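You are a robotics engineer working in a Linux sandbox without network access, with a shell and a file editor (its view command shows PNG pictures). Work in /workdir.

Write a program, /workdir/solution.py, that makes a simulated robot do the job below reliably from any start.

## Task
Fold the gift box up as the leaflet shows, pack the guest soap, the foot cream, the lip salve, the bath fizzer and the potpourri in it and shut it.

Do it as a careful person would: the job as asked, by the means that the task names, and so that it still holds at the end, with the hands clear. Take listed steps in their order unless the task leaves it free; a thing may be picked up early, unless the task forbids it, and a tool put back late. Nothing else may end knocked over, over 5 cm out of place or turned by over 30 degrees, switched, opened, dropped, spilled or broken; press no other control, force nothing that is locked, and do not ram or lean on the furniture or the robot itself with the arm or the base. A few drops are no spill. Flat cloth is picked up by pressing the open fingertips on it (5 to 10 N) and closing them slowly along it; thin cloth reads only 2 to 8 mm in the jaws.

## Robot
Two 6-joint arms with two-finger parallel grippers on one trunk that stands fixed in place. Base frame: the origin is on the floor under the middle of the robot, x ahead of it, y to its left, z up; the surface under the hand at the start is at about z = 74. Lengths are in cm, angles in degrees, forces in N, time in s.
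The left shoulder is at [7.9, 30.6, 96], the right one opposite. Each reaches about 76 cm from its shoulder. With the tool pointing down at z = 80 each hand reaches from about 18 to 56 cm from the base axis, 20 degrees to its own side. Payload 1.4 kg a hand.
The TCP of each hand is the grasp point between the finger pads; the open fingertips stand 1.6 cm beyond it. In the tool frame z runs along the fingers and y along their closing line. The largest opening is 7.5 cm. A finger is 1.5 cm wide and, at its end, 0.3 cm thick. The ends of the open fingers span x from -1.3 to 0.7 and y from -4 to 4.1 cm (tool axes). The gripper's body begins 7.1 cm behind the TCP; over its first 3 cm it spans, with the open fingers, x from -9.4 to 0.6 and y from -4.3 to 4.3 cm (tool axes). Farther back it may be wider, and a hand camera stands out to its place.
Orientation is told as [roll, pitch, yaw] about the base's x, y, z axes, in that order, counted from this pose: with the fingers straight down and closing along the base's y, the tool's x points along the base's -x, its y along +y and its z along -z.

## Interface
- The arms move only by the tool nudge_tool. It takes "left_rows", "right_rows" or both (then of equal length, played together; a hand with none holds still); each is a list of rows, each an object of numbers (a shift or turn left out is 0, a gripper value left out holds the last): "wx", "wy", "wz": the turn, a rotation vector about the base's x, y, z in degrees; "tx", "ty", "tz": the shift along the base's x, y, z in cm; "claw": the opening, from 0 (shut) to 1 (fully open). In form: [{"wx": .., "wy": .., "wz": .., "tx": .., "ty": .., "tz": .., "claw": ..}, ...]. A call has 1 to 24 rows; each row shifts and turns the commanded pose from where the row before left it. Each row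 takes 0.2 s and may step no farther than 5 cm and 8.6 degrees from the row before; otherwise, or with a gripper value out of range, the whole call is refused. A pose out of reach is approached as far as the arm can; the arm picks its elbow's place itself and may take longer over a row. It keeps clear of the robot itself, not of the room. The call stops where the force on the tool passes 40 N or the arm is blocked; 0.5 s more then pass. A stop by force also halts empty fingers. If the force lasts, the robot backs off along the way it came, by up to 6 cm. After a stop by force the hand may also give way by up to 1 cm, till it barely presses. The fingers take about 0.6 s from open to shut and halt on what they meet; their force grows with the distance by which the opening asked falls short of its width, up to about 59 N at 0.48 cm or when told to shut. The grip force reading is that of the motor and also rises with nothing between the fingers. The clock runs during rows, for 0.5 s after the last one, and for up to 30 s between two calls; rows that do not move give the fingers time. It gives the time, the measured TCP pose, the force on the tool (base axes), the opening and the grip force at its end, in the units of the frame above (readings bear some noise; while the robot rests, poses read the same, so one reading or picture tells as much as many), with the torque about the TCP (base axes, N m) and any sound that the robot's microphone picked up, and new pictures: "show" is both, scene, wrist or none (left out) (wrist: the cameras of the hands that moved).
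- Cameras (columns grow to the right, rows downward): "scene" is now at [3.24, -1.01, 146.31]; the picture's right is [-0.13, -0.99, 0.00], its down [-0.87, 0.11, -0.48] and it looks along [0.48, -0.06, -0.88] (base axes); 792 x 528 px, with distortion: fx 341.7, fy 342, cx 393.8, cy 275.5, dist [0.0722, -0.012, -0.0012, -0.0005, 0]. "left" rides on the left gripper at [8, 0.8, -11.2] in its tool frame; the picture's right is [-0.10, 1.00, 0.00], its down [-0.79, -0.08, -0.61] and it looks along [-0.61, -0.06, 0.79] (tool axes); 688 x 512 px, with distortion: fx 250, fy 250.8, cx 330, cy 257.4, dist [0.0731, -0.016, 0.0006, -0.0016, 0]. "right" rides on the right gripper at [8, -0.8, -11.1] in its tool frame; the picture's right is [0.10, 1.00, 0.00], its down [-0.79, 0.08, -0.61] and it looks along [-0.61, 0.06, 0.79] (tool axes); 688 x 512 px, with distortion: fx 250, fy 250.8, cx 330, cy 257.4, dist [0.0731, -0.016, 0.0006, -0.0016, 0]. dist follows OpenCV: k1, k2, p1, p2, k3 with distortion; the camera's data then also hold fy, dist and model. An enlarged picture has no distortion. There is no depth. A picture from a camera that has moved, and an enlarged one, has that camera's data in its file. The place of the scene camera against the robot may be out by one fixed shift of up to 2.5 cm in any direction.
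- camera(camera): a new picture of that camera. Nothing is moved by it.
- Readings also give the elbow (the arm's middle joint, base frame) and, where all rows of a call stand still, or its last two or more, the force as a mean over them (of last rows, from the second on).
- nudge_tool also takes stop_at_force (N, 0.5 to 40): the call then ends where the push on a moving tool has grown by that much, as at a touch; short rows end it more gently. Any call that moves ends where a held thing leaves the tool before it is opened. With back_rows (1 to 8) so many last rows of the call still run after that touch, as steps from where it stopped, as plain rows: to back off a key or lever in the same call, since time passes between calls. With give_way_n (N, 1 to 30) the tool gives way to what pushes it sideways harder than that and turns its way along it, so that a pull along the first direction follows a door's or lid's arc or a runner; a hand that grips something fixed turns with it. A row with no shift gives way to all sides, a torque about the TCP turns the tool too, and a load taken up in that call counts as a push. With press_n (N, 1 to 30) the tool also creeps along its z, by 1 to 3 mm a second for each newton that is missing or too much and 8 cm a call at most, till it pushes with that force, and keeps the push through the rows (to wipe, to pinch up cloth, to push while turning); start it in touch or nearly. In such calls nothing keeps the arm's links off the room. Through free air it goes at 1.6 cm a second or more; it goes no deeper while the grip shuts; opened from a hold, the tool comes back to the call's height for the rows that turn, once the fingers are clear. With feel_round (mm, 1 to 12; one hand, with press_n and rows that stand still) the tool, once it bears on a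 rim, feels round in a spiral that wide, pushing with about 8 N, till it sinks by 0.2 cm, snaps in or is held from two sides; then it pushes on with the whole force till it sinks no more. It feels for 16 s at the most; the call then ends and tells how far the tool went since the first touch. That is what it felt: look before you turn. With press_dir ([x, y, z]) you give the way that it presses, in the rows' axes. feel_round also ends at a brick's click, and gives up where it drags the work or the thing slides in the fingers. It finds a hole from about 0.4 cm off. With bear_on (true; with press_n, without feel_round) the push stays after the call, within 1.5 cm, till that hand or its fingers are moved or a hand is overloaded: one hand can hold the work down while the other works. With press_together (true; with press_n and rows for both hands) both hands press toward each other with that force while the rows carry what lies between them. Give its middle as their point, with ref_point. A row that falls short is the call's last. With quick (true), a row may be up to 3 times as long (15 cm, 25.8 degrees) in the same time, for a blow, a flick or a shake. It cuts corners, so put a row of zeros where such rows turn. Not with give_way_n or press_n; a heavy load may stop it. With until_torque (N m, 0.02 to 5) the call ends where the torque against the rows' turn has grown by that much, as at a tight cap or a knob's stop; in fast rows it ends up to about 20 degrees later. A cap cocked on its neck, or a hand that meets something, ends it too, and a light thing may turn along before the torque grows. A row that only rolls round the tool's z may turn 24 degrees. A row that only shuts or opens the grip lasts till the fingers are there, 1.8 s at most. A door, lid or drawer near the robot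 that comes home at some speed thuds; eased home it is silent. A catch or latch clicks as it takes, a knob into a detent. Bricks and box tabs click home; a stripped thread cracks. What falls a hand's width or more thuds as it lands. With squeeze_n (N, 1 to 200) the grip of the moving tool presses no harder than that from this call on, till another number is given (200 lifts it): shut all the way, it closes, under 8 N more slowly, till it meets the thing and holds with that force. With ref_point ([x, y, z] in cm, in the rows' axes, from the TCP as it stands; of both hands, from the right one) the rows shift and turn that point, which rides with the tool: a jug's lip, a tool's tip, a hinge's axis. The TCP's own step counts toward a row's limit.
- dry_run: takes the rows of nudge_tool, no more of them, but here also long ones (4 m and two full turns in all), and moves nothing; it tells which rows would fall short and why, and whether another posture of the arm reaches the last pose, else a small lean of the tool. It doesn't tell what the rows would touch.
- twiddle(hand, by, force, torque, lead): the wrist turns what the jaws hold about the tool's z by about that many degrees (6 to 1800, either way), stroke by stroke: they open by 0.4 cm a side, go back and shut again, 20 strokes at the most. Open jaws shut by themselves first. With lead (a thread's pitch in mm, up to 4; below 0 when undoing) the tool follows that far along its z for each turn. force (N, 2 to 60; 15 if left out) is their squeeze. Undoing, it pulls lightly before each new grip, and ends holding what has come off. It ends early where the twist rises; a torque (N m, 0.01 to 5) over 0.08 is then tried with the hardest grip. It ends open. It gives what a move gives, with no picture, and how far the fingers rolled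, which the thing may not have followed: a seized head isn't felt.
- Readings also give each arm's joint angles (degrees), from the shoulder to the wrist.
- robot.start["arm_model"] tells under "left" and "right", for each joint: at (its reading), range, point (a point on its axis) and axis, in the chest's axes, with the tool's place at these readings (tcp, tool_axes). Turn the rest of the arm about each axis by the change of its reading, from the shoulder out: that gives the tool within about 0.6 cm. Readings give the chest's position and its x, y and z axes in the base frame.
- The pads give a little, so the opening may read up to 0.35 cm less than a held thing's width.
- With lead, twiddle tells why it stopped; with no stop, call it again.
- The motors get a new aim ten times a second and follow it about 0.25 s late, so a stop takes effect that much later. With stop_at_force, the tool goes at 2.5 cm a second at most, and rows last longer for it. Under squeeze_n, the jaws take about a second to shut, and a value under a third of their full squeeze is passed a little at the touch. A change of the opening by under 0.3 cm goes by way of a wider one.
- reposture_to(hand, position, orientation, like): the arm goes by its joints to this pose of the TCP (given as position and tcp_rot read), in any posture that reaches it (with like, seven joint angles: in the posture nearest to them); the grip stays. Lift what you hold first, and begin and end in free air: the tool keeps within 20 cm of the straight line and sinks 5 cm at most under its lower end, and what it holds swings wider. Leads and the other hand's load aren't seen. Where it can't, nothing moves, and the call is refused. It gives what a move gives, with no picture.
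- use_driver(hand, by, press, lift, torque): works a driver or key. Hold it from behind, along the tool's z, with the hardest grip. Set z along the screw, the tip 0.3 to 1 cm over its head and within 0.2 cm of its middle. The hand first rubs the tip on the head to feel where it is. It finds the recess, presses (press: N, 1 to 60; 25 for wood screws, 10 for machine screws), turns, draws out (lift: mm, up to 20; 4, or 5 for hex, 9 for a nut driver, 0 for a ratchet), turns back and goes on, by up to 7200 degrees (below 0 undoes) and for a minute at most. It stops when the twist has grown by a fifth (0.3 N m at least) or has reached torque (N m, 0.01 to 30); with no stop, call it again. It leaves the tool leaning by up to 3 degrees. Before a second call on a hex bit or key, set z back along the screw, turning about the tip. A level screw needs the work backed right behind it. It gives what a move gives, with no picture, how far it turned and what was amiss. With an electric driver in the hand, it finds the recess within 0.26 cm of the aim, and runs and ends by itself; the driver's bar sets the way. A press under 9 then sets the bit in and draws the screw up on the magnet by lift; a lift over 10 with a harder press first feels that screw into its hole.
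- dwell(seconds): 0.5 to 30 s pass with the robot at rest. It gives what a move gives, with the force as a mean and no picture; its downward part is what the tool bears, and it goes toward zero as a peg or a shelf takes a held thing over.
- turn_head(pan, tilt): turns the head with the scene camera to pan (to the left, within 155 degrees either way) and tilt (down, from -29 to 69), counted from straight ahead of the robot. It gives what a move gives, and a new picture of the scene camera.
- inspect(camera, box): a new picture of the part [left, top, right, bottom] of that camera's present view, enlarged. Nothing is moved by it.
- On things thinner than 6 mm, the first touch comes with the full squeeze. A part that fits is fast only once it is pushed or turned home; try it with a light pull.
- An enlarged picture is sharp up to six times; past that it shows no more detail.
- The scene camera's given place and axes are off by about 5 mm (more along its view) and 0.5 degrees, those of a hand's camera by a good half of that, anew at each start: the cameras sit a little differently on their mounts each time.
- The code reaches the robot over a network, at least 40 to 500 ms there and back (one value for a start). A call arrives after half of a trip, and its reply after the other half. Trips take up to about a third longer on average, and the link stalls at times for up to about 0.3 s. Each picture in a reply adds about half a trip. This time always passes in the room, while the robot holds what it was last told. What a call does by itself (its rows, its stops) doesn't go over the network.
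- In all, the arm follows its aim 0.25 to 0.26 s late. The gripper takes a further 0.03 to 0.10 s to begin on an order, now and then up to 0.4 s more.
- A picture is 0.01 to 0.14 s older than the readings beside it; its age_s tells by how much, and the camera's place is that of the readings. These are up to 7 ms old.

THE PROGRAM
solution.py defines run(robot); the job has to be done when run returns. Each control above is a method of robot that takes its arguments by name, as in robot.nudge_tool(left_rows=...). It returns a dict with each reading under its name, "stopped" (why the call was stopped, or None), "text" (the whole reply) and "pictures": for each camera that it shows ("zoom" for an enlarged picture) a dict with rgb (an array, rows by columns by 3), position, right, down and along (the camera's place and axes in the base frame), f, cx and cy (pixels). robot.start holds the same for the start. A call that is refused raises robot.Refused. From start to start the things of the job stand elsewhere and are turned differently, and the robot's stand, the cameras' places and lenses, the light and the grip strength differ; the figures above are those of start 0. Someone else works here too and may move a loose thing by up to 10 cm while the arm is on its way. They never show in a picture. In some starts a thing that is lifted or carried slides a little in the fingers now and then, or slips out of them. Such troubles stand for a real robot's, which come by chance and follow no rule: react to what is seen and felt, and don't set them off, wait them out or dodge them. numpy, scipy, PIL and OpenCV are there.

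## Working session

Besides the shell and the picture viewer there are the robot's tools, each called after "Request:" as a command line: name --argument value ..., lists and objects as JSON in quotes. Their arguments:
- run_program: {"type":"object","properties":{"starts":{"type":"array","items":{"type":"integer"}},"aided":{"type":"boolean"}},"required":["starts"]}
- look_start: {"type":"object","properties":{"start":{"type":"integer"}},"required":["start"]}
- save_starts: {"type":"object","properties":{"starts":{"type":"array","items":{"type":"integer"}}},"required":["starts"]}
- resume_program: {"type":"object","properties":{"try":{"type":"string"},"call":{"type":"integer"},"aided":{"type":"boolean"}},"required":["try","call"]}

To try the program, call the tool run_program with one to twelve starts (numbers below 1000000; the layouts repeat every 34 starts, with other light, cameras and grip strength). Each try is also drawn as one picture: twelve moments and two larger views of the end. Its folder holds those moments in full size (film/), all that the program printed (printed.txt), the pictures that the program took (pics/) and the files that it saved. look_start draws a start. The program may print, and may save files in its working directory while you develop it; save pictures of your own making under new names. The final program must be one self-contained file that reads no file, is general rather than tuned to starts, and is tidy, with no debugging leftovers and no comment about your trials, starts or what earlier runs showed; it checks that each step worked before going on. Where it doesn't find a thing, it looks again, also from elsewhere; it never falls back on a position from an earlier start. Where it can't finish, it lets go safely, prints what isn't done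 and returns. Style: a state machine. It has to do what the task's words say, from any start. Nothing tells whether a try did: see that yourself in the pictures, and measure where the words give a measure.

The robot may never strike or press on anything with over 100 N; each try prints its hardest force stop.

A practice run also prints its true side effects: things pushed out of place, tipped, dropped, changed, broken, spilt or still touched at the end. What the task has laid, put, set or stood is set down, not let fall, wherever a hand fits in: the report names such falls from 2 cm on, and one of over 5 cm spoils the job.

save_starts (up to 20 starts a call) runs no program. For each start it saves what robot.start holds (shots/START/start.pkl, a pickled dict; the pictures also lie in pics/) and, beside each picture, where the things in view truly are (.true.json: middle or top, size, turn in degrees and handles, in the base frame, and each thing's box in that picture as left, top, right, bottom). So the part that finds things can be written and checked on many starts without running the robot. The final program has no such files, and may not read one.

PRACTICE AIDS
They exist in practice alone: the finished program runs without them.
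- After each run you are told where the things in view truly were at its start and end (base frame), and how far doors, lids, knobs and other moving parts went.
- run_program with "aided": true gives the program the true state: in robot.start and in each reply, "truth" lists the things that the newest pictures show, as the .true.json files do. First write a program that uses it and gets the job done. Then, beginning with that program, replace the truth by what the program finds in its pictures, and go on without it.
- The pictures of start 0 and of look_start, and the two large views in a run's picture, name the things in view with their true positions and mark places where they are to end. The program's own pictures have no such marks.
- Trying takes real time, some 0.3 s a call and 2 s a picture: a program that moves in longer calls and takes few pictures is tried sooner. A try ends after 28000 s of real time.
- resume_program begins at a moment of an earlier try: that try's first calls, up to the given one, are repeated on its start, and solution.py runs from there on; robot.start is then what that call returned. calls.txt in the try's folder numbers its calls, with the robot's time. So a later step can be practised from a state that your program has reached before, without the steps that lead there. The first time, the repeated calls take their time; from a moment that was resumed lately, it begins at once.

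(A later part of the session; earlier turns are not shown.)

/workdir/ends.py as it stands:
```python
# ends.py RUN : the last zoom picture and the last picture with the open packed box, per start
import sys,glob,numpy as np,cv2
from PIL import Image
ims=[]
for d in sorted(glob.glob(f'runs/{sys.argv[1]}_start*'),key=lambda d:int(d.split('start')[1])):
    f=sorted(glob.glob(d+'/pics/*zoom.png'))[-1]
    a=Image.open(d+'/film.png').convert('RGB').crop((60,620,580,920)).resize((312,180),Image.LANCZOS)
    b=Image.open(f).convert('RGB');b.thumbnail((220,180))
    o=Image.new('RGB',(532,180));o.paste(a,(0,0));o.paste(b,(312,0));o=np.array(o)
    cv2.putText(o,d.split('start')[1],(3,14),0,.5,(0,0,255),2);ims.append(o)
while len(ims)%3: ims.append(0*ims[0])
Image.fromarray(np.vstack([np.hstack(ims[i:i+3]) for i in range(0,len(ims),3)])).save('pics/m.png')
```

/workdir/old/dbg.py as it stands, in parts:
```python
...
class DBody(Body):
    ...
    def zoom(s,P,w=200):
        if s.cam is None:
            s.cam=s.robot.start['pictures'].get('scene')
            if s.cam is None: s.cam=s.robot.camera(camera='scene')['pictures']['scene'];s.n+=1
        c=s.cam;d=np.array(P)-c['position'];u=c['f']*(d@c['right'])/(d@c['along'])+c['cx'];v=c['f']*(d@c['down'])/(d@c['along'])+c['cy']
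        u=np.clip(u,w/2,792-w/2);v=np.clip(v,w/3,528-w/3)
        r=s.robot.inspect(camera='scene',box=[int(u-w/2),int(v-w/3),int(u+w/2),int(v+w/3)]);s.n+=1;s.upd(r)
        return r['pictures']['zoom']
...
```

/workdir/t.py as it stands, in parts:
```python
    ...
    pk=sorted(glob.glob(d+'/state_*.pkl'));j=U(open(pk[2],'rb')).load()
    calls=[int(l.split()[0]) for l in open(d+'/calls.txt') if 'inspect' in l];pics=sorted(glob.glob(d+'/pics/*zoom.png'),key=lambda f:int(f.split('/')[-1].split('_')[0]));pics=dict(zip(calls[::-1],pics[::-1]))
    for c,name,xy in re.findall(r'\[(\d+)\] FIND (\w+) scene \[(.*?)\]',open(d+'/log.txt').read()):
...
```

Request:
run_program --starts '[66,100,64,65,67,79,81,83,85,87,95,96]'

```text
start 66: the program ran to its end; ended at 1053 s after 520 calls; force stops 0; side effects: none; picture: runs/093_start66/film.png
truly, at the start (base frame, cm): gift box middle [33.4, -11.0, 74.1], turned 0.0 degrees; guest soap middle [22.9, -38.4, 75.0], turned 110.0 degrees; gift box inside top [33.4, -10.9, 74.3], turned 0.0 degrees; foot cream middle [39.2, -54.0, 75.0], turned -140.0 degrees; lip salve middle [43.7, -39.7, 74.8], turned 10.0 degrees; bath fizzer middle [32.2, 36.7, 75.0], turned 41.0 degrees; potpourri middle [57.0, 28.7, 75.0], turned -3.0 degrees; gift box front wall middle [33.4, -22.8, 74.1], turned to -0.0 degrees (shut 90.0, open 0.0); gift box wall top middle [33.4, -25.6, 74.1], turned to -0.0 degrees (shut 90.0, open 0.0); gift box inner wall middle [33.4, -28.5, 74.1], turned to 0.0 degrees (shut 90.0, open 0.0); gift box left front ear middle [22.2, -22.8, 74.1], turned to -0.0 degrees (shut 90.0, open 0.0); gift box right front ear middle [44.6, -22.8, 74.1], turned to -0.0 degrees (shut 90.0,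 open 0.0); gift box lid flap middle [33.3, 22.6, 74.1], turned to 0.0 degrees (shut 90.0, open 0.0); gift box left side middle [22.2, -11.1, 74.1], turned to 0.0 degrees (shut 90.0, open 0.0); gift box right side middle [44.6, -11.0, 74.1], turned to 0.0 degrees (shut 90.0, open 0.0); gift box back wall middle [33.3, 0.7, 74.1], turned to -0.0 degrees (shut 90.0, open 0.0)
truly, at the end (base frame, cm): gift box middle [37.9, -0.3, 74.1], turned 1.0 degrees; foot cream middle [35.7, -5.5, 75.3], turned -180.0 degrees; lip salve middle [37.1, -0.4, 75.1], turned 72.0 degrees; bath fizzer middle [33.4, 4.4, 75.3], turned -47.0 degrees; potpourri middle [42.5, 4.3, 75.3], turned -179.0 degrees; gift box left front ear middle [32.3, -9.2, 76.7], turned to 89.6 degrees (shut 90.0, open 0.0); gift box wall top middle [38.0, -9.1, 79.3], turned to 86.9 degrees (shut 90.0, open 0.0)
truly, parts that move: gift box front wall turns from 90 (shut) to 0 (open) degrees: -0 at the start, -0.1 to 90.5 on the way, 89.4 at the end; gift box wall top turns from 90 (shut) to 0 (open) degrees: -0 at the start, -0 to 96.8 on the way, 86.9 at the end; gift box inner wall turns from 90 (shut) to 0 (open) degrees: 0 at the start, 0 to 107.5 on the way, 92.3 at the end; gift box left front ear turns from 90 (shut) to 0 (open) degrees: -0 at the start, -27.9 to 154.6 on the way, 89.6 at the end; gift box right front ear turns from 90 (shut) to 0 (open) degrees: -0 at the start, -20 to 156.8 on the way, 89.6 at the end; gift box lid flap turns from 90 (shut) to 0 (open) degrees: 0 at the start, -20.5 to 100.6 on the way, 85.2 at the end; gift box left side turns from 90 (shut) to 0 (open) degrees: 0 at the start, 0 to 146.8 on the way, 89.7 at the end; gift box right side turns from 90 (shut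) to 0 (open) degrees: 0 at the start, 0 to 143.5 on the way, 89 at the end

start 100: the program ran to its end; ended at 1071 s after 521 calls; force stops 0; side effects: none; picture: runs/093_start100/film.png
truly, at the start (base frame, cm): gift box middle [33.4, -11.0, 74.1], turned 0.0 degrees; guest soap middle [22.9, -38.4, 75.0], turned 110.0 degrees; gift box inside top [33.4, -10.9, 74.3], turned 0.0 degrees; foot cream middle [39.2, -54.0, 75.0], turned -140.0 degrees; lip salve middle [43.7, -39.7, 74.8], turned 10.0 degrees; bath fizzer middle [32.2, 36.7, 75.0], turned 41.0 degrees; potpourri middle [57.0, 28.7, 75.0], turned -3.0 degrees; gift box wall top middle [33.4, -25.6, 74.1], turned to -0.0 degrees (shut 90.0, open 0.0); gift box front wall middle [33.4, -22.8, 74.1], turned to -0.0 degrees (shut 90.0, open 0.0); gift box inner wall middle [33.4, -28.5, 74.1], turned to 0.0 degrees (shut 90.0, open 0.0); gift box left front ear middle [22.2, -22.8, 74.1], turned to -0.0 degrees (shut 90.0, open 0.0); gift box right front ear middle [44.6, -22.8, 74.1], turned to -0.0 degrees (shut 90.0, open 0.0); gift box lid flap middle [33.3, 22.6, 74.1], turned to 0.0 degrees (shut 90.0, open 0.0); gift box left side middle [22.2, -11.1, 74.1], turned to 0.0 degrees (shut 90.0, open 0.0); gift box right side middle [44.6, -11.0, 74.1], turned to 0.0 degrees (shut 90.0, open 0.0); gift box back wall middle [33.3, 0.7, 74.1], turned to -0.0 degrees (shut 90.0, open 0.0)
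truly, at the end (base frame, cm): gift box middle [37.3, -1.1, 74.1], turned -2.0 degrees; guest soap middle [41.7, -3.8, 75.3], turned -93.0 degrees; lip salve middle [36.5, -0.9, 75.1], turned 70.0 degrees; bath fizzer middle [33.2, 3.6, 75.3], turned -18.0 degrees; potpourri middle [41.7, 3.4, 75.3], turned 178.0 degrees; gift box left front ear middle [31.3, -9.8, 76.7], turned to 89.6 degrees (shut 90.0, open 0.0); gift box wall top middle [37.0, -9.9, 79.3], turned to 87.4 degrees (shut 90.0, open 0.0)
truly, parts that move: gift box wall top turns from 90 (shut) to 0 (open) degrees: -0 at the start, -0 to 98 on the way, 87.4 at the end; gift box front wall turns from 90 (shut) to 0 (open) degrees: -0 at the start, -0.1 to 90.6 on the way, 89.4 at the end; gift box inner wall turns from 90 (shut) to 0 (open) degrees: 0 at the start, 0 to 110.2 on the way, 91.8 at the end; gift box left front ear turns from 90 (shut) to 0 (open) degrees: -0 at the start, -32 to 155 on the way, 89.6 at the end; gift box right front ear turns from 90 (shut) to 0 (open) degrees: -0 at the start, -19.1 to 155.4 on the way, 89.6 at the end; gift box lid flap turns from 90 (shut) to 0 (open) degrees: 0 at the start, -21.3 to 107.2 on the way, 85.2 at the end; gift box left side turns from 90 (shut) to 0 (open) degrees: 0 at the start, 0 to 147.8 on the way, 89.7 at the end; gift box right side turns from 90 (shut) to 0 (open) degrees: 0 at the start, 0 to 143.1 on the way, 89 at the end

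start 64: the program ran to its end; ended at 1128 s after 482 calls; force stops 0; side effects: none; picture: runs/093_start64/film.png
truly, at the start (base frame, cm): gift box middle [47.4, -14.6, 74.1], turned 4.0 degrees; guest soap middle [40.2, -41.1, 75.0], turned 32.0 degrees; gift box inside top [47.4, -14.5, 74.3], turned 4.0 degrees; foot cream middle [50.5, -48.2, 75.0], turned 63.0 degrees; lip salve middle [60.5, -43.5, 74.8], turned 123.0 degrees; bath fizzer middle [65.1, 11.1, 75.0], turned 79.0 degrees; potpourri middle [47.3, 31.6, 75.0], turned 149.0 degrees; gift box lid flap middle [45.0, 18.9, 74.1], turned to 0.0 degrees (shut 90.0, open 0.0); gift box left lid wing middle [35.6, 7.8, 74.1], turned to 0.0 degrees (shut 90.0, open 0.0); gift box left front ear middle [37.1, -27.2, 74.1], turned to -0.0 degrees (shut 90.0, open 0.0); gift box lid middle [45.7, 8.2, 74.1], turned to 0.0 degrees (shut 90.0, open 0.0); gift box inner wall middle [48.7, -32.0, 74.1], turned to 0.0 degrees (shut 90.0, open 0.0); gift box wall top middle [48.5, -29.2, 74.1], turned to -0.0 degrees (shut 90.0, open 0.0); gift box right lid wing middle [55.9, 9.3, 74.1], turned to 0.0 degrees (shut 90.0, open 0.0); gift box front wall middle [48.3, -26.3, 74.1], turned to -0.0 degrees (shut 90.0, open 0.0)
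truly, at the end (base frame, cm): gift box middle [37.0, 0.0, 74.1], turned 1.0 degrees; bath fizzer middle [32.7, 4.0, 75.3], turned 141.0 degrees; gift box left front ear middle [31.4, -8.9, 76.7], turned to 89.6 degrees (shut 90.0, open 0.0); gift box wall top middle [37.1, -8.9, 79.3], turned to 87.4 degrees (shut 90.0, open 0.0); gift box left back ear middle [31.1, 8.7, 76.7], turned to 89.5 degrees (shut 90.0, open 0.0)
truly, parts that move: gift box lid flap turns from 90 (shut) to 0 (open) degrees: 0 at the start, -19.8 to 99.9 on the way, 85.1 at the end; gift box left lid wing turns from 90 (shut) to 0 (open) degrees: 0 at the start, 0 to 151.4 on the way, 88.2 at the end; gift box left front ear turns from 90 (shut) to 0 (open) degrees: -0 at the start, -29.5 to 154.9 on the way, 89.6 at the end; gift box lid turns from 90 (shut) to 0 (open) degrees: 0 at the start, -2.3 to 94.6 on the way, 94.5 at the end; gift box inner wall turns from 90 (shut) to 0 (open) degrees: 0 at the start, 0 to 110 on the way, 91.9 at the end; gift box wall top turns from 90 (shut) to 0 (open) degrees: -0 at the start, -0 to 96.9 on the way, 87.4 at the end; gift box right lid wing turns from 90 (shut) to 0 (open) degrees: 0 at the start, 0 to 147.8 on the way, 87.4 at the end; gift box front wall turns from 90 (shut) to 0 (open) degrees: -0 at the start, -0.2 to 90.6 on the way, 89.4 at the end

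start 65: the program ran to its end; ended at 1314 s after 576 calls; force stops 0; side effects: none; picture: runs/093_start65/film.png
truly, at the start (base frame, cm): gift box middle [50.0, -0.3, 74.1], turned 18.0 degrees; guest soap middle [56.5, -26.3, 75.0], turned 64.0 degrees; gift box inside top [49.9, -0.2, 74.3], turned 18.0 degrees; foot cream middle [65.5, -36.4, 75.0], turned 100.0 degrees; lip salve middle [70.8, 5.1, 74.8], turned -113.0 degrees; bath fizzer middle [57.8, 34.3, 75.0], turned -47.0 degrees; potpourri middle [56.1, 44.8, 75.0], turned -124.0 degrees; gift box lid flap middle [39.7, 31.8, 74.1], turned to 0.0 degrees (shut 90.0, open 0.0); gift box lid middle [43.0, 21.5, 74.1], turned to 0.0 degrees (shut 90.0, open 0.0); gift box left lid wing middle [33.2, 18.7, 74.1], turned to 0.0 degrees (shut 90.0, open 0.0); gift box right lid wing middle [52.6, 24.9, 74.1], turned to 0.0 degrees (shut 90.0, open 0.0); gift box left front ear middle [42.9, -14.9, 74.1], turned to -0.0 degrees (shut 90.0, open 0.0); gift box inner wall middle [55.3, -16.9, 74.1], turned to -0.0 degrees (shut 90.0, open 0.0)
truly, at the end (base frame, cm): gift box middle [42.0, -0.7, 74.1], turned -1.0 degrees; bath fizzer middle [37.5, 3.9, 75.3], turned -108.0 degrees
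truly, parts that move: gift box lid flap turns from 90 (shut) to 0 (open) degrees: 0 at the start, -22.5 to 101.7 on the way, 85 at the end; gift box lid turns from 90 (shut) to 0 (open) degrees: 0 at the start, -2.5 to 94.6 on the way, 94.5 at the end; gift box left lid wing turns from 90 (shut) to 0 (open) degrees: 0 at the start, 0 to 147.5 on the way, 88 at the end; gift box right lid wing turns from 90 (shut) to 0 (open) degrees: 0 at the start, 0 to 149.2 on the way, 87.7 at the end; gift box left front ear turns from 90 (shut) to 0 (open) degrees: -0 at the start, -27.9 to 154.4 on the way, 89.6 at the end; gift box inner wall turns from 90 (shut) to 0 (open) degrees: -0 at the start, -0 to 107.8 on the way, 93.3 at the end; gift box left back ear turns from 90 (shut) to 0 (open) degrees: 0 at the start, -27.9 to 155 on the way, 89.5 at the end; gift box back wall turns from 90 (shut) to 0 (open) degrees: -0 at the start, -2.4 to 90.5 on the way, 87.6 at the end

start 67: the program ran to its end; ended at 1076 s after 500 calls; force stops 0; side effects: none; picture: runs/093_start67/film.png
truly, at the start (base frame, cm): gift box middle [45.0, -16.8, 74.1], turned 19.0 degrees; guest soap middle [44.7, -52.5, 75.0], turned -36.0 degrees; gift box inside top [44.9, -16.6, 74.3], turned 19.0 degrees; foot cream middle [54.5, -47.3, 75.0], turned -122.0 degrees; lip salve middle [65.1, -32.0, 74.8], turned 19.0 degrees; bath fizzer middle [44.3, 23.9, 75.0], turned 24.0 degrees; potpourri middle [62.7, 27.7, 75.0], turned -78.0 degrees; gift box left lid wing middle [27.9, 2.0, 74.1], turned to 0.0 degrees (shut 90.0, open 0.0); gift box left back ear middle [30.7, -9.3, 74.1], turned to 0.0 degrees (shut 90.0, open 0.0); gift box lid middle [37.7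, 4.9, 74.1], turned to 0.0 degrees (shut 90.0, open 0.0); gift box back wall middle [41.3, -5.7, 74.1], turned to -0.0 degrees (shut 90.0, open 0.0); gift box lid flap middle [34.3, 15.1, 74.1], turned to 0.0 degrees (shut 90.0, open 0.0); gift box right lid wing middle [47.3, 8.5, 74.1], turned to 0.0 degrees (shut 90.0, open 0.0); gift box left side middle [34.3, -20.4, 74.1], turned to 0.0 degrees (shut 90.0, open 0.0); gift box right back ear middle [51.9, -2.2, 74.1], turned to 0.0 degrees (shut 90.0, open 0.0); gift box left front ear middle [38.1, -31.5, 74.1], turned to -0.0 degrees (shut 90.0, open 0.0)
truly, at the end (base frame, cm): gift box middle [38.9, 0.5, 74.1], turned -1.0 degrees; foot cream middle [35.8, -4.3, 75.3], turned 179.0 degrees; lip salve middle [37.5, 0.3, 75.1], turned 49.0 degrees; bath fizzer middle [34.3, 5.2, 75.3], turned -66.0 degrees; potpourri middle [42.9, 4.6, 75.3], turned 178.0 degrees; gift box left front ear middle [32.9, -8.3, 76.7], turned to 89.6 degrees (shut 90.0, open 0.0); gift box left back ear middle [33.2, 9.4, 76.7], turned to 89.5 degrees (shut 90.0, open 0.0); gift box wall top middle [38.7, -8.4, 79.3], turned to 88.0 degrees (shut 90.0, open 0.0)
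truly, parts that move: gift box left lid wing turns from 90 (shut) to 0 (open) degrees: 0 at the start, 0 to 148.4 on the way, 88 at the end; gift box left back ear turns from 90 (shut) to 0 (open) degrees: 0 at the start, -29.3 to 154.5 on the way, 89.5 at the end; gift box lid turns from 90 (shut) to 0 (open) degrees: 0 at the start, -2 to 94.6 on the way, 94.5 at the end; gift box back wall turns from 90 (shut) to 0 (open) degrees: -0 at the start, -2.2 to 90.5 on the way, 87.6 at the end; gift box lid flap turns from 90 (shut) to 0 (open) degrees: 0 at the start, -20.6 to 102 on the way, 84.9 at the end; gift box right lid wing turns from 90 (shut) to 0 (open) degrees: 0 at the start, 0 to 148 on the way, 87.4 at the end; gift box left side turns from 90 (shut) to 0 (open) degrees: 0 at the start, -1.1 to 147.2 on the way, 89.7 at the end; gift box right back ear turns from 90 (shut) to 0 (open) degrees: 0 at the start, -14.1 to 159.3 on the way, 89.4 at the end

start 79: the program ran to its end; ended at 1119 s after 509 calls; force stops 0; side effects: none; picture: runs/093_start79/film.png
truly, at the start (base frame, cm): gift box middle [43.1, -12.8, 74.1], turned 44.0 degrees; guest soap middle [30.2, -38.3, 75.0], turned 104.0 degrees; gift box inside top [43.0, -12.7, 74.3], turned 44.0 degrees; foot cream middle [61.0, -40.4, 75.0], turned 150.0 degrees; lip salve middle [40.3, -37.4, 74.8], turned -17.0 degrees; bath fizzer middle [47.2, 15.4, 75.0], turned -73.0 degrees; potpourri middle [59.3, 38.5, 75.0], turned -12.0 degrees; gift box lid middle [27.3, 3.8, 74.1], turned to -0.0 degrees (shut 90.0, open 0.0); gift box left front ear middle [43.1, -29.0, 74.1], turned to -0.0 degrees (shut 90.0, open 0.0); gift box lid flap middle [19.9, 11.6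, 74.1], turned to 0.0 degrees (shut 90.0, open 0.0); gift box right lid wing middle [34.5, 11.1, 74.1], turned to 0.0 degrees (shut 90.0, open 0.0); gift box left lid wing middle [19.7, -3.0, 74.1], turned to 0.0 degrees (shut 90.0, open 0.0); gift box left side middle [35.0, -20.5, 74.1], turned to 0.0 degrees (shut 90.0, open 0.0); gift box back wall middle [35.1, -4.3, 74.1], turned to -0.0 degrees (shut 90.0, open 0.0); gift box right back ear middle [43.2, 3.4, 74.1], turned to 0.0 degrees (shut 90.0, open 0.0); gift box left back ear middle [27.0, -12.1, 74.1], turned to 0.0 degrees (shut 90.0, open 0.0)
truly, at the end (base frame, cm): gift box middle [38.3, -3.7, 74.1], turned 0.0 degrees; guest soap middle [42.8, -6.8, 75.3], turned -92.0 degrees; foot cream middle [35.7, -9.2, 75.3], turned 180.0 degrees; lip salve middle [37.6, -4.1, 75.1], turned 45.0 degrees; bath fizzer middle [34.2, 0.1, 75.3], turned -148.0 degrees; potpourri middle [42.3, 0.5, 75.3], turned -1.0 degrees; gift box left front ear middle [32.6, -12.6, 76.7], turned to 89.6 degrees (shut 90.0, open 0.0); gift box wall top middle [38.3, -12.6, 79.3], turned to 85.9 degrees (shut 90.0, open 0.0); gift box front wall middle [38.3, -12.9, 76.7], turned to 89.5 degrees (shut 90.0, open 0.0)
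truly, parts that move: gift box lid turns from 90 (shut) to 0 (open) degrees: -0 at the start, -2.7 to 94.6 on the way, 94.5 at the end; gift box left front ear turns from 90 (shut) to 0 (open) degrees: -0 at the start, -33.5 to 154.2 on the way, 89.6 at the end; gift box lid flap turns from 90 (shut) to 0 (open) degrees: 0 at the start, -21.3 to 102.6 on the way, 85.2 at the end; gift box right lid wing turns from 90 (shut) to 0 (open) degrees: 0 at the start, 0 to 149 on the way, 88 at the end; gift box left lid wing turns from 90 (shut) to 0 (open) degrees: 0 at the start, 0 to 148.4 on the way, 88 at the end; gift box left side turns from 90 (shut) to 0 (open) degrees: 0 at the start, 0 to 148.1 on the way, 89.7 at the end; gift box back wall turns from 90 (shut) to 0 (open) degrees: -0 at the start, -1.6 to 90.4 on the way, 87.6 at the end; gift box right back ear turns from 90 (shut) to 0 (open) degrees: 0 at the start, -22.4 to 157.4 on the way, 89.5 at the end

start 81: the program ran to its end; ended at 1157 s after 501 calls; force stops 0; side effects: none; picture: runs/093_start81/film.png
truly, at the start (base frame, cm): gift box middle [45.1, -10.2, 74.1], turned -25.0 degrees; guest soap middle [56.5, -33.6, 75.0], turned 129.0 degrees; gift box inside top [45.2, -10.0, 74.3], turned -25.0 degrees; foot cream middle [36.2, -35.8, 75.0], turned 158.0 degrees; lip salve middle [41.0, -45.7, 74.8], turned -140.0 degrees; bath fizzer middle [47.6, 31.6, 75.0], turned 169.0 degrees; potpourri middle [40.2, 23.9, 75.0], turned -85.0 degrees; gift box inner wall middle [37.7, -25.9, 74.1], turned to 0.0 degrees (shut 90.0, open 0.0); gift box wall top middle [38.9, -23.4, 74.1], turned to -0.0 degrees (shut 90.0, open 0.0); gift box left back ear middle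 [40.0, 5.2, 74.1], turned to 0.0 degrees (shut 90.0, open 0.0); gift box front wall middle [40.1, -20.8, 74.1], turned to -0.0 degrees (shut 90.0, open 0.0); gift box left side middle [35.0, -5.4, 74.1], turned to 0.0 degrees (shut 90.0, open 0.0); gift box right front ear middle [50.2, -25.6, 74.1], turned to -0.0 degrees (shut 90.0, open 0.0); gift box left lid wing middle [45.9, 15.2, 74.1], turned to 0.0 degrees (shut 90.0, open 0.0); gift box left front ear middle [30.0, -16.0, 74.1], turned to -0.0 degrees (shut 90.0, open 0.0); gift box back wall middle [50.1, 0.4, 74.1], turned to -0.0 degrees (shut 90.0, open 0.0)
truly, at the end (base frame, cm): gift box middle [38.3, -0.5, 74.1], turned -2.0 degrees; guest soap middle [42.6, -2.9, 75.3], turned -92.0 degrees; foot cream middle [35.5, -5.4, 75.3], turned 178.0 degrees; bath fizzer middle [33.8, 4.2, 75.3], turned 124.0 degrees; potpourri middle [42.5, 3.7, 75.3], turned 177.0 degrees; gift box left front ear middle [32.2, -9.1, 76.7], turned to 89.6 degrees (shut 90.0, open 0.0); gift box wall top middle [37.9, -9.4, 79.3], turned to 87.2 degrees (shut 90.0, open 0.0); gift box left back ear middle [32.8, 8.5, 76.7], turned to 89.5 degrees (shut 90.0, open 0.0)
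truly, parts that move: gift box inner wall turns from 90 (shut) to 0 (open) degrees: 0 at the start, 0 to 107.7 on the way, 91.9 at the end; gift box wall top turns from 90 (shut) to 0 (open) degrees: -0 at the start, -0 to 97.3 on the way, 87.2 at the end; gift box left back ear turns from 90 (shut) to 0 (open) degrees: 0 at the start, -30 to 154.4 on the way, 89.5 at the end; gift box front wall turns from 90 (shut) to 0 (open) degrees: -0 at the start, -0.1 to 90.6 on the way, 89.4 at the end; gift box left side turns from 90 (shut) to 0 (open) degrees: 0 at the start, -0.7 to 147.3 on the way, 89.7 at the end; gift box right front ear turns from 90 (shut) to 0 (open) degrees: -0 at the start, -21.1 to 152.9 on the way, 89.6 at the end; gift box left lid wing turns from 90 (shut) to 0 (open) degrees: 0 at the start, 0 to 151.1 on the way, 88 at the end; gift box left front ear turns from 90 (shut) to 0 (open) degrees: -0 at the start, -30.1 to 154.9 on the way, 89.6 at the end

start 83: the program ran to its end; ended at 1131 s after 542 calls; force stops 0; side effects: none; picture: runs/093_start83/film.png
truly, at the start (base frame, cm): gift box middle [50.9, -7.2, 74.1], turned 8.0 degrees; guest soap middle [39.6, -29.9, 75.0], turned 19.0 degrees; gift box inside top [50.8, -7.0, 74.3], turned 8.0 degrees; foot cream middle [43.9, -41.2, 75.0], turned 157.0 degrees; lip salve middle [67.3, -32.6, 74.8], turned -13.0 degrees; bath fizzer middle [43.7, 41.1, 75.0], turned -27.0 degrees; potpourri middle [51.5, 41.2, 75.0], turned 67.0 degrees; gift box lid flap middle [46.2, 26.2, 74.1], turned to 0.0 degrees (shut 90.0, open 0.0); gift box left lid wing middle [37.6, 14.5, 74.1], turned to 0.0 degrees (shut 90.0, open 0.0); gift box left front ear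 middle [41.4, -20.3, 74.1], turned to -0.0 degrees (shut 90.0, open 0.0); gift box lid middle [47.7, 15.5, 74.1], turned to 0.0 degrees (shut 90.0, open 0.0); gift box right lid wing middle [57.8, 17.3, 74.1], turned to 0.0 degrees (shut 90.0, open 0.0); gift box inner wall middle [53.3, -24.5, 74.1], turned to 0.0 degrees (shut 90.0, open 0.0)
truly, at the end (base frame, cm): gift box middle [36.6, 0.4, 74.1], turned 0.0 degrees; guest soap middle [40.9, -2.1, 75.3], turned 91.0 degrees; foot cream middle [34.0, -4.7, 75.3], turned 180.0 degrees; lip salve middle [35.5, 0.5, 75.1], turned 17.0 degrees; bath fizzer middle [32.2, 4.5, 75.3], turned -117.0 degrees; potpourri middle [40.4, 4.2, 75.3], turned 0.0 degrees; gift box left front ear middle [30.9, -8.5, 76.7], turned to 89.6 degrees (shut 90.0, open 0.0); gift box wall top middle [36.7, -8.5, 79.3], turned to 86.8 degrees (shut 90.0, open 0.0); gift box left back ear middle [30.7, 9.2, 76.7], turned to 89.5 degrees (shut 90.0, open 0.0)
truly, parts that move: gift box lid flap turns from 90 (shut) to 0 (open) degrees: 0 at the start, -21.1 to 107.1 on the way, 85.2 at the end; gift box left lid wing turns from 90 (shut) to 0 (open) degrees: 0 at the start, 0 to 152.7 on the way, 88.3 at the end; gift box left front ear turns from 90 (shut) to 0 (open) degrees: -0 at the start, -32.7 to 155.3 on the way, 89.6 at the end; gift box lid turns from 90 (shut) to 0 (open) degrees: 0 at the start, -2.9 to 94.6 on the way, 94.5 at the end; gift box right lid wing turns from 90 (shut) to 0 (open) degrees: 0 at the start, 0 to 149.9 on the way, 88.1 at the end; gift box inner wall turns from 90 (shut) to 0 (open) degrees: 0 at the start, 0 to 107.1 on the way, 92.4 at the end; gift box left back ear turns from 90 (shut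) to 0 (open) degrees: 0 at the start, -32.6 to 154.7 on the way, 89.5 at the end; gift box back wall turns from 90 (shut) to 0 (open) degrees: -0 at the start, -2.3 to 90.5 on the way, 87.8 at the end

start 85: the program ran to its end; ended at 1246 s after 529 calls; force stops 1, the hardest at 40 N; side effects: none; picture: runs/093_start85/film.png
truly, at the start (base frame, cm): gift box middle [40.6, -6.1, 74.1], turned 21.0 degrees; guest soap middle [55.8, -32.1, 75.0], turned -103.0 degrees; gift box inside top [40.5, -5.9, 74.3], turned 21.0 degrees; foot cream middle [45.5, -32.4, 75.0], turned -32.0 degrees; lip salve middle [63.8, -22.6, 74.8], turned -176.0 degrees; bath fizzer middle [41.2, 51.2, 75.0], turned 120.0 degrees; potpourri middle [48.9, 37.9, 75.0], turned 25.0 degrees; gift box lid middle [32.3, 15.3, 74.1], turned to 0.0 degrees (shut 90.0, open 0.0); gift box left lid wing middle [22.7, 11.9, 74.1], turned to 0.0 degrees (shut 90.0, open 0.0); gift box lid flap middle [28.4, 25.3, 74.1], turned to 0.0 degrees (shut 90.0, open 0.0); gift box back wall middle [36.4, 4.8, 74.1], turned to -0.0 degrees (shut 90.0, open 0.0); gift box right lid wing middle [41.7, 19.3, 74.1], turned to 0.0 degrees (shut 90.0, open 0.0); gift box left back ear middle [25.9, 0.7, 74.1], turned to 0.0 degrees (shut 90.0, open 0.0); gift box right back ear middle [46.8, 8.8, 74.1], turned to 0.0 degrees (shut 90.0, open 0.0); gift box left side middle [30.2, -10.2, 74.1], turned to 0.0 degrees (shut 90.0, open 0.0); gift box right side middle [51.1, -2.0, 74.1], turned to 0.0 degrees (shut 90.0, open 0.0)
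truly, at the end (base frame, cm): gift box middle [36.6, -0.6, 74.1], turned -3.0 degrees; guest soap middle [40.6, -3.6, 75.3], turned -92.0 degrees; foot cream middle [33.8, -5.9, 75.3], turned -3.0 degrees; lip salve middle [35.7, -0.9, 75.1], turned -129.0 degrees; bath fizzer middle [32.2, 3.5, 75.3], turned -2.0 degrees; potpourri middle [41.0, 3.1, 75.3], turned 178.0 degrees; gift box left front ear middle [30.5, -9.2, 76.7], turned to 89.6 degrees (shut 90.0, open 0.0); gift box wall top middle [36.2, -9.5, 79.3], turned to 87.1 degrees (shut 90.0, open 0.0); gift box left back ear middle [31.2, 8.5, 76.7], turned to 89.5 degrees (shut 90.0, open 0.0)
truly, parts that move: gift box lid turns from 90 (shut) to 0 (open) degrees: 0 at the start, -2.4 to 94.6 on the way, 94.5 at the end; gift box left lid wing turns from 90 (shut) to 0 (open) degrees: 0 at the start, 0 to 150.6 on the way, 88 at the end; gift box lid flap turns from 90 (shut) to 0 (open) degrees: 0 at the start, -20.5 to 101.6 on the way, 84.9 at the end; gift box back wall turns from 90 (shut) to 0 (open) degrees: -0 at the start, -1.8 to 90.5 on the way, 87.6 at the end; gift box right lid wing turns from 90 (shut) to 0 (open) degrees: 0 at the start, 0 to 149.1 on the way, 88 at the end; gift box left back ear turns from 90 (shut) to 0 (open) degrees: 0 at the start, -29.7 to 154.6 on the way, 89.5 at the end; gift box right back ear turns from 90 (shut) to 0 (open) degrees: 0 at the start, -19.2 to 159.4 on the way, 89.4 at the end; gift box left side turns from 90 (shut) to 0 (open) degrees: 0 at the start, 0 to 147.3 on the way, 89.7 at the end
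near_side: stopped in row 7 (right hand): the force on the tool passed its limit at 40 N (the readings are from after the stop); the commanded pose is now the measured one

start 87: the program ran to its end; ended at 1314 s after 529 calls; force stops 0; side effects: none; picture: runs/093_start87/film.png
truly, at the start (base frame, cm): gift box middle [47.6, -13.7, 74.1], turned 3.0 degrees; guest soap middle [62.9, -43.7, 75.0], turned 123.0 degrees; gift box inside top [47.5, -13.5, 74.3], turned 3.0 degrees; foot cream middle [35.5, -40.6, 75.0], turned 119.0 degrees; lip salve middle [66.5, -27.2, 74.8], turned 59.0 degrees; bath fizzer middle [44.0, 44.0, 75.0], turned 11.0 degrees; potpourri middle [54.5, 26.7, 75.0], turned 135.0 degrees; gift box lid flap middle [45.5, 19.9, 74.1], turned to 0.0 degrees (shut 90.0, open 0.0); gift box left front ear middle [37.1, -26.1, 74.1], turned to -0.0 degrees (shut 90.0, open 0.0); gift box inner wall middle [48.6, -31.1, 74.1], turned to 0.0 degrees (shut 90.0, open 0.0); gift box wall top middle [48.4, -28.3, 74.1], turned to -0.0 degrees (shut 90.0, open 0.0); gift box front wall middle [48.3, -25.4, 74.1], turned to -0.0 degrees (shut 90.0, open 0.0); gift box left lid wing middle [36.0, 8.9, 74.1], turned to 0.0 degrees (shut 90.0, open 0.0); gift box lid middle [46.2, 9.2, 74.1], turned to 0.0 degrees (shut 90.0, open 0.0)
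truly, at the end (base frame, cm): gift box middle [38.8, -2.7, 74.1], turned 0.0 degrees; bath fizzer middle [34.5, 1.9, 75.3], turned -80.0 degrees; gift box left front ear middle [33.1, -11.5, 76.7], turned to 89.6 degrees (shut 90.0, open 0.0); gift box wall top middle [38.8, -11.5, 79.3], turned to 87.2 degrees (shut 90.0, open 0.0); gift box front wall middle [38.8, -11.9, 76.7], turned to 89.4 degrees (shut 90.0, open 0.0); gift box inner wall middle [38.8, -11.1, 76.8], turned to 92.0 degrees (shut 90.0, open 0.0)
truly, parts that move: gift box lid flap turns from 90 (shut) to 0 (open) degrees: 0 at the start, -21.8 to 108.9 on the way, 85.2 at the end; gift box left front ear turns from 90 (shut) to 0 (open) degrees: -0 at the start, -31.9 to 154.7 on the way, 89.6 at the end; gift box inner wall turns from 90 (shut) to 0 (open) degrees: 0 at the start, 0 to 110.6 on the way, 92 at the end; gift box wall top turns from 90 (shut) to 0 (open) degrees: -0 at the start, -0 to 96.7 on the way, 87.2 at the end; gift box front wall turns from 90 (shut) to 0 (open) degrees: -0 at the start, -0.3 to 90.6 on the way, 89.4 at the end; gift box left lid wing turns from 90 (shut) to 0 (open) degrees: 0 at the start, 0 to 149.5 on the way, 88.3 at the end; gift box lid turns from 90 (shut) to 0 (open) degrees: 0 at the start, -2.6 to 94.6 on the way, 94.5 at the end; gift box left side turns from 90 (shut) to 0 (open) degrees: 0 at the start, -0.4 to 147.8 on the way, 89.7 at the end

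start 95: the program ran to its end; ended at 1038 s after 500 calls; force stops 0; side effects: none; picture: runs/093_start95/film.png
truly, at the start (base frame, cm): gift box middle [43.8, -9.6, 74.1], turned -4.0 degrees; guest soap middle [29.9, -34.0, 75.0], turned 29.0 degrees; gift box inside top [43.8, -9.4, 74.3], turned -4.0 degrees; foot cream middle [57.8, -37.7, 75.0], turned -3.0 degrees; lip salve middle [46.3, -50.6, 74.8], turned -116.0 degrees; bath fizzer middle [51.2, 32.6, 75.0], turned 127.0 degrees; potpourri middle [29.4, 22.6, 75.0], turned -123.0 degrees; gift box left back ear middle [33.4, 2.8, 74.1], turned to 0.0 degrees (shut 90.0, open 0.0); gift box left lid wing middle [35.2, 14.3, 74.1], turned to 0.0 degrees (shut 90.0, open 0.0); gift box left side middle [32.6, -8.9, 74.1], turned to 0.0 degrees (shut 90.0, open 0.0); gift box left front ear middle [31.9, -20.6, 74.1], turned to -0.0 degrees (shut 90.0, open 0.0); gift box back wall middle [44.6, 2.1, 74.1], turned to -0.0 degrees (shut 90.0, open 0.0); gift box wall top middle [42.9, -24.2, 74.1], turned to -0.0 degrees (shut 90.0, open 0.0); gift box inner wall middle [42.7, -27.0, 74.1], turned to 0.0 degrees (shut 90.0, open 0.0); gift box front wall middle [43.0, -21.3, 74.1], turned to -0.0 degrees (shut 90.0, open 0.0); gift box lid middle [45.3, 13.3, 74.1], turned to 0.0 degrees (shut 90.0, open 0.0)
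truly, at the end (base frame, cm): gift box middle [38.8, -0.5, 74.1], turned 1.0 degrees; guest soap middle [43.4, -3.2, 75.3], turned 89.0 degrees; lip salve middle [37.9, -0.6, 75.1], turned -40.0 degrees; bath fizzer middle [34.2, 4.0, 75.3], turned 24.0 degrees; potpourri middle [42.7, 3.3, 75.3], turned 178.0 degrees; gift box left front ear middle [33.2, -9.4, 76.7], turned to 89.6 degrees (shut 90.0, open 0.0); gift box wall top middle [38.9, -9.4, 79.3], turned to 86.9 degrees (shut 90.0, open 0.0)
truly, parts that move: gift box left back ear turns from 90 (shut) to 0 (open) degrees: 0 at the start, -32 to 154.6 on the way, 89.4 at the end; gift box left lid wing turns from 90 (shut) to 0 (open) degrees: 0 at the start, 0 to 149.8 on the way, 88.2 at the end; gift box left side turns from 90 (shut) to 0 (open) degrees: 0 at the start, 0 to 147.8 on the way, 89.7 at the end; gift box left front ear turns from 90 (shut) to 0 (open) degrees: -0 at the start, -32 to 155 on the way, 89.6 at the end; gift box back wall turns from 90 (shut) to 0 (open) degrees: -0 at the start, -1.9 to 90.5 on the way, 87.6 at the end; gift box wall top turns from 90 (shut) to 0 (open) degrees: -0 at the start, -0 to 97.1 on the way, 86.9 at the end; gift box inner wall turns from 90 (shut) to 0 (open) degrees: 0 at the start, 0 to 107.3 on the way, 92.6 at the end; gift box front wall turns from 90 (shut) to 0 (open) degrees: -0 at the start, -0.1 to 90.5 on the way, 89.5 at the end

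start 96: the program ran to its end; ended at 1189 s after 499 calls; force stops 0; side effects: none; picture: runs/093_start96/film.png
truly, at the start (base frame, cm): gift box middle [43.0, -0.3, 74.1], turned 21.0 degrees; guest soap middle [52.4, -32.2, 75.0], turned -36.0 degrees; gift box inside top [42.9, -0.1, 74.3], turned 21.0 degrees; foot cream middle [52.1, -23.4, 75.0], turned 158.0 degrees; lip salve middle [61.2, -25.1, 74.8], turned -160.0 degrees; bath fizzer middle [47.0, 47.7, 75.0], turned 174.0 degrees; potpourri middle [37.3, 52.4, 75.0], turned -151.0 degrees; gift box lid flap middle [31.1, 31.2, 74.1], turned to 0.0 degrees (shut 90.0, open 0.0); gift box left front ear middle [36.7, -15.2, 74.1], turned to -0.0 degrees (shut 90.0, open 0.0); gift box right lid wing middle [44.4, 25.1, 74.1], turned to 0.0 degrees (shut 90.0, open 0.0); gift box lid middle [34.9, 21.2, 74.1], turned to -0.0 degrees (shut 90.0, open 0.0); gift box inner wall middle [49.1, -16.6, 74.1], turned to -0.0 degrees (shut 90.0, open 0.0); gift box left lid wing middle [25.3, 17.9, 74.1], turned to 0.0 degrees (shut 90.0, open 0.0); gift box wall top middle [48.1, -13.9, 74.1], turned to -0.0 degrees (shut 90.0, open 0.0); gift box front wall middle [47.1, -11.2, 74.1], turned to -0.0 degrees (shut 90.0, open 0.0)
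truly, at the end (base frame, cm): gift box middle [37.7, -0.2, 74.1], turned 0.0 degrees; guest soap middle [42.1, -2.8, 75.3], turned 88.0 degrees; foot cream middle [35.4, -5.3, 75.3], turned 180.0 degrees; lip salve middle [36.6, -0.2, 75.1], turned -126.0 degrees; bath fizzer middle [33.5, 4.6, 75.3], turned 70.0 degrees; potpourri middle [42.1, 4.3, 75.3], turned -1.0 degrees; gift box left front ear middle [31.9, -9.0, 76.7], turned to 89.6 degrees (shut 90.0, open 0.0); gift box wall top middle [37.7, -9.1, 79.3], turned to 88.1 degrees (shut 90.0, open 0.0)
truly, parts that move: gift box lid flap turns from 90 (shut) to 0 (open) degrees: 0 at the start, -21.3 to 107.4 on the way, 84.9 at the end; gift box left front ear turns from 90 (shut) to 0 (open) degrees: -0 at the start, -31.9 to 155.2 on the way, 89.6 at the end; gift box right lid wing turns from 90 (shut) to 0 (open) degrees: 0 at the start, 0 to 149.6 on the way, 87.7 at the end; gift box lid turns from 90 (shut) to 0 (open) degrees: -0 at the start, -2.8 to 94.6 on the way, 94.5 at the end; gift box inner wall turns from 90 (shut) to 0 (open) degrees: -0 at the start, -0 to 108.1 on the way, 91.4 at the end; gift box left lid wing turns from 90 (shut) to 0 (open) degrees: 0 at the start, 0 to 148 on the way, 88 at the end; gift box wall top turns from 90 (shut) to 0 (open) degrees: -0 at the start, -0 to 97 on the way, 88.1 at the end; gift box front wall turns from 90 (shut) to 0 (open) degrees: -0 at the start, -0.2 to 90.6 on the way, 89.5 at the end
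```

```bash
cd /workdir; for d in runs/093_*; do echo "$d: $(cat $d/printed.txt | cut -c1-150)"; done; python3 ends.py 093; ls runs/093_start64/pics | tail -22 | tr '\n' ' '; cat mont.py
```

```text
runs/093_start100: 
runs/093_start64: 
runs/093_start65: 
runs/093_start66: 
runs/093_start67: 
runs/093_start79: 
runs/093_start81: 
runs/093_start83: 
runs/093_start85: near_side: stopped in row 7 (right hand): the force on the tool passed its limit at 40 N (the readings are from after the stop); the commanded pose is
runs/093_start87: 
runs/093_start95: 
runs/093_start96: 
495_right.json 495_right.png 503_right.json 503_right.png 509_zoom.json 509_zoom.png 510_zoom.json 510_zoom.png 511_zoom.json 511_zoom.png 512_zoom.json 512_zoom.png 513_zoom.json 513_zoom.png 514_zoom.json 514_zoom.png 516_zoom.json 516_zoom.png 528_zoom.json 528_zoom.png 540_zoom.json 540_zoom.png import sys,glob,numpy as np,cv2
from PIL import Image
# mont.py run pattern cols width
run=sorted(glob.glob(f'runs/{sys.argv[1]}*'))[-1]
fs=sorted(f for p in sys.argv[2].split(',') for f in glob.glob(f'{run}/{p}'))
cols=int(sys.argv[3]) if len(sys.argv)>3 else 3;w=int(sys.argv[4]) if len(sys.argv)>4 else 520
if len(sys.argv)>5: a,b=sys.argv[5].split(':');fs=fs[int(a) if a else None:int(b) if b else None]
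h=w*2//3;ims=[]
for f in fs:
    im=Image.open(f).convert('RGB');k=min(w/im.width,h/im.height);im=np.array(im.resize((int(im.width*k),int(im.height*k)),Image.LANCZOS))
    o=np.zeros((h,w,3),'u1');o[:im.shape[0],:im.shape[1]]=im
    cv2.putText(o,f.split('/')[-1][:-4],(3,14),0,.5,(0,0,255),2);ims.append(o)
while len(ims)%cols: ims.append(0*ims[0])
Image.fromarray(np.vstack([np.hstack(ims[i:i+cols]) for i in range(0,len(ims),cols)])).save('pics/m.png');print(run,len(fs))
```

View /workdir/pics/m.png

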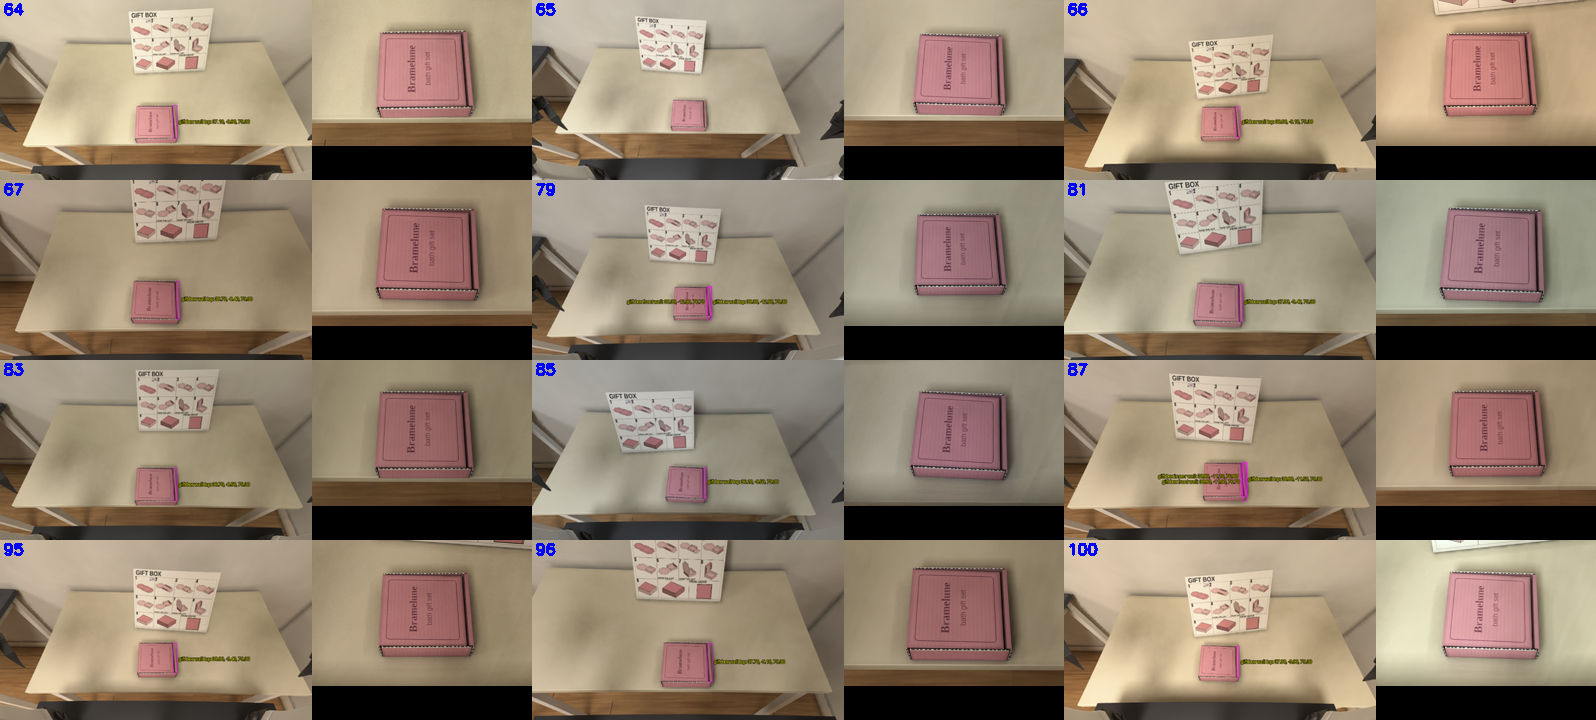

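```bash
cd /workdir && cat > inside.py <<'E'
# inside.py RUN: last picture of the open, packed box in each start
import sys,glob,cv2,numpy as np
ims=[]
for d in sorted(glob.glob(f'runs/{sys.argv[1]}_*'),key=lambda d:int(d.split('start')[1])):
    fs=sorted(glob.glob(d+'/pics/*zoom.png'));ns=[int(f.split('/')[-1].split('_')[0]) for f in fs]
    k=max(i for i in range(5,len(ns)) if ns[i]-ns[i-5]==5)
    im=cv2.imread(fs[k]);s=min(330/im.shape[1],240/im.shape[0]);im=cv2.resize(im,None,fx=s,fy=s,interpolation=cv2.INTER_AREA)
    o=np.zeros((240,330,3),'u1');o[:im.shape[0],:im.shape[1]]=im;cv2.putText(o,d.split('start')[1],(3,16),0,.6,(255,0,0),2);ims.append(o)
while len(ims)%4: ims.append(0*ims[0])
cv2.imwrite('pics/m.png',np.vstack([np.hstack(ims[i:i+4]) for i in range(0,len(ims),4)]))
E
python3 inside.py 093; cat folding.py | head -110
```

```text
from bench import *


# ---------------------------------------------------------------- folding

SIGN = {'near': -1, 'far': 1, 'front': -1, 'back': 1}


class Section:
    """Hand poses in an upright plane across a hinge. Tilt moves the wrist outward, lean toward the camera's side."""

    def __init__(self, box, out, camera, offset, lean):
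        self.box, self.out, self.camera, self.offset, self.lean = box, out, camera, offset, lean

    def way(self, angle):
        return between(self.out, UP, angle)

    def middle(self, point, tilt, width=None, force=None):
        """The middle between the fingertips at the point."""
        back = self.way(90 - tilt)
        return self.box.aim(self.offset + point + back * .9 * sind(self.lean), -between(back, self.camera, self.lean),
                            self.camera, width, force)

    def outer(self, point, tilt, width, force=None, lean=None, twist=0):
        """The corner of the outer fingertip at the point."""
        lean = self.lean if lean is None else lean
        back, camera = self.way(90 - tilt), between(self.camera, self.way(-tilt), twist)
        across, edge = between(self.way(-tilt), -self.camera, twist), between(camera, -back, lean)
        return self.box.aim(self.offset + point + .9 * edge - across * width / 2, -between(back, camera, lean), edge, width, force)

    def inner(self, point, tilt, width, force):
        """The inner fingertip at the point."""
        return self.middle(point + self.way(-tilt) * width / 2, tilt, width, force)


class Folding(Bench):
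    """The strokes that fold the card."""

    def catch(self, arm, section, reach, radius, push):
        """Rock a fingertip under the edge of the flat card. Gives the hand's poses along the arc of that edge."""
        out, rocked = section.out, dict(lean=-5, twist=10)
        start = out * (reach + 1.3)
        self.travel({arm: section.outer(start + 6 * UP, 7, OPEN, **rocked)}, squeeze_n=200)
        self.move({arm: [section.outer(start + UP, 7, OPEN, **rocked)]})
        self.move({arm: [section.outer(start - .2 * UP, 7, OPEN, **rocked), Aim(force=-3 * UP),
                         section.outer(out * (reach - 1) - .2 * UP, 7, OPEN, -2 * UP - push * out, **rocked), STAY]}, step=.4)
        pivot = out * (min(self.box.local(arm.seen_tip) @ out + 3.5, reach) - radius)

        def on_arc(slope, tilt, depth, squeeze, width, force, **pose):
            point = pivot + section.way(slope) * (radius - squeeze) - section.way(90 - tilt) * depth
            return section.outer(point, tilt, width, force, **pose)

        force, slope = .5 * UP - push * out, 90 / radius
        self.move({arm: [on_arc(0, 7, .15, 1, OPEN, force, **rocked), on_arc(slope, 7, .15, 1, OPEN, force, **rocked),
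                         on_arc(slope, 9, .15, 1, OPEN, force, twist=10), on_arc(2 * slope, 12, .15, 1, OPEN, force)]}, step=.6)
        return on_arc

    def lift_side(self, arm, section, slope, tilt):
        """Tip the card up by the edge of a side and take that side in the jaws."""
        on_arc = self.catch(arm, section, SIDE_END, SIDE_END + HALF_WIDTH, 4)
        force, light = UP - 4 * section.out, -2 * section.way(-tilt)
        self.move({arm: [on_arc(20, 14, .3, .5, OPEN, force), on_arc(30, 16, .5, 0, 6, force)]}, step=.8)
        self.move({arm: [on_arc(slope, tilt, 2.6, 0, 3.5, light)]}, step=.8)
        self.move({arm: [on_arc(slope, tilt, 2.6, 0, 0, light), STAY, STAY, STAY]})
        self.check_grip(arm, .06, 2.5)

    def roll_side(self, arm, section, hinge):
        """Turn the side in the jaws over until it keeps its crease, and let it go."""
        def held(angle, lift=0):
            return section.middle(hinge + (CARD + lift) * UP + section.way(angle) * 1.9, 90 - angle, 0, ZERO)

        self.move({arm: [held(77, 3), held(92)]})
        self.move({arm: [held(115), held(137)]})
        self.wait(3)
        self.move({arm: [held(100), held(78, 1.5)]})
        self.release(arm, 2)

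    def take_wall(self, arm, place):
        """Grip a standing side from above."""
        out, angle = SIGN[place] * X, self.angles[place + ' side']
        end = Y if arm is self.aft else -Y
        section = Section(self.box, out, end, ZERO, 22)

        def held(radius, width=None):
            return section.middle(HALF_WIDTH * out + section.way(angle) * radius, 5, width)

        self.travel({arm: held(9, 5)})
        self.grip(arm, held(2.2), .06, .7)

    def push_over(self, arm, place, force):
        """Press a side far inward with a fingertip, so that it springs back to upright."""
        out, end = SIGN[place] * X, SIGN[place] * Y
        section, hinge = Section(self.box, out, end, 4 * end, 15), HALF_WIDTH * out

        def against(angle, push):
            point = hinge + section.way(angle) * 3.4 + section.way(angle - 90) * .15 + .3 * out
            return section.middle(point, 0, 0, push * section.way(angle + 90))

        outside = hinge + out * (WALL * cosd(self.angles[place + ' side']) + 1.8)
        self.travel({arm: section.middle(outside + 8 * UP, 0, 0)})
        self.move({arm: [section.middle(outside + 3.4 * UP, 0), against(90, 2), against(110, 4), against(130, 6),
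                         against(150, force), STAY]}, step=1)
        self.wait(8)
        self.move({arm: [against(150, 4), against(120, 2), against(90, 0), section.middle(hinge + 1.8 * out + 3.4 * UP, 0),
                         section.middle(hinge + 1.8 * out + 10 * UP, 0)]}, step=1.5)

    def turn_ear(self, arm, place, end, top):
        """Grip an ear from above and swing it in to the top angle."""
        out, along = SIGN[place] * X, SIGN[end] * Y
        corner, rest = HALF_WIDTH * out + 8.82 * along, self.angles[f'{place} {end} ear']
```

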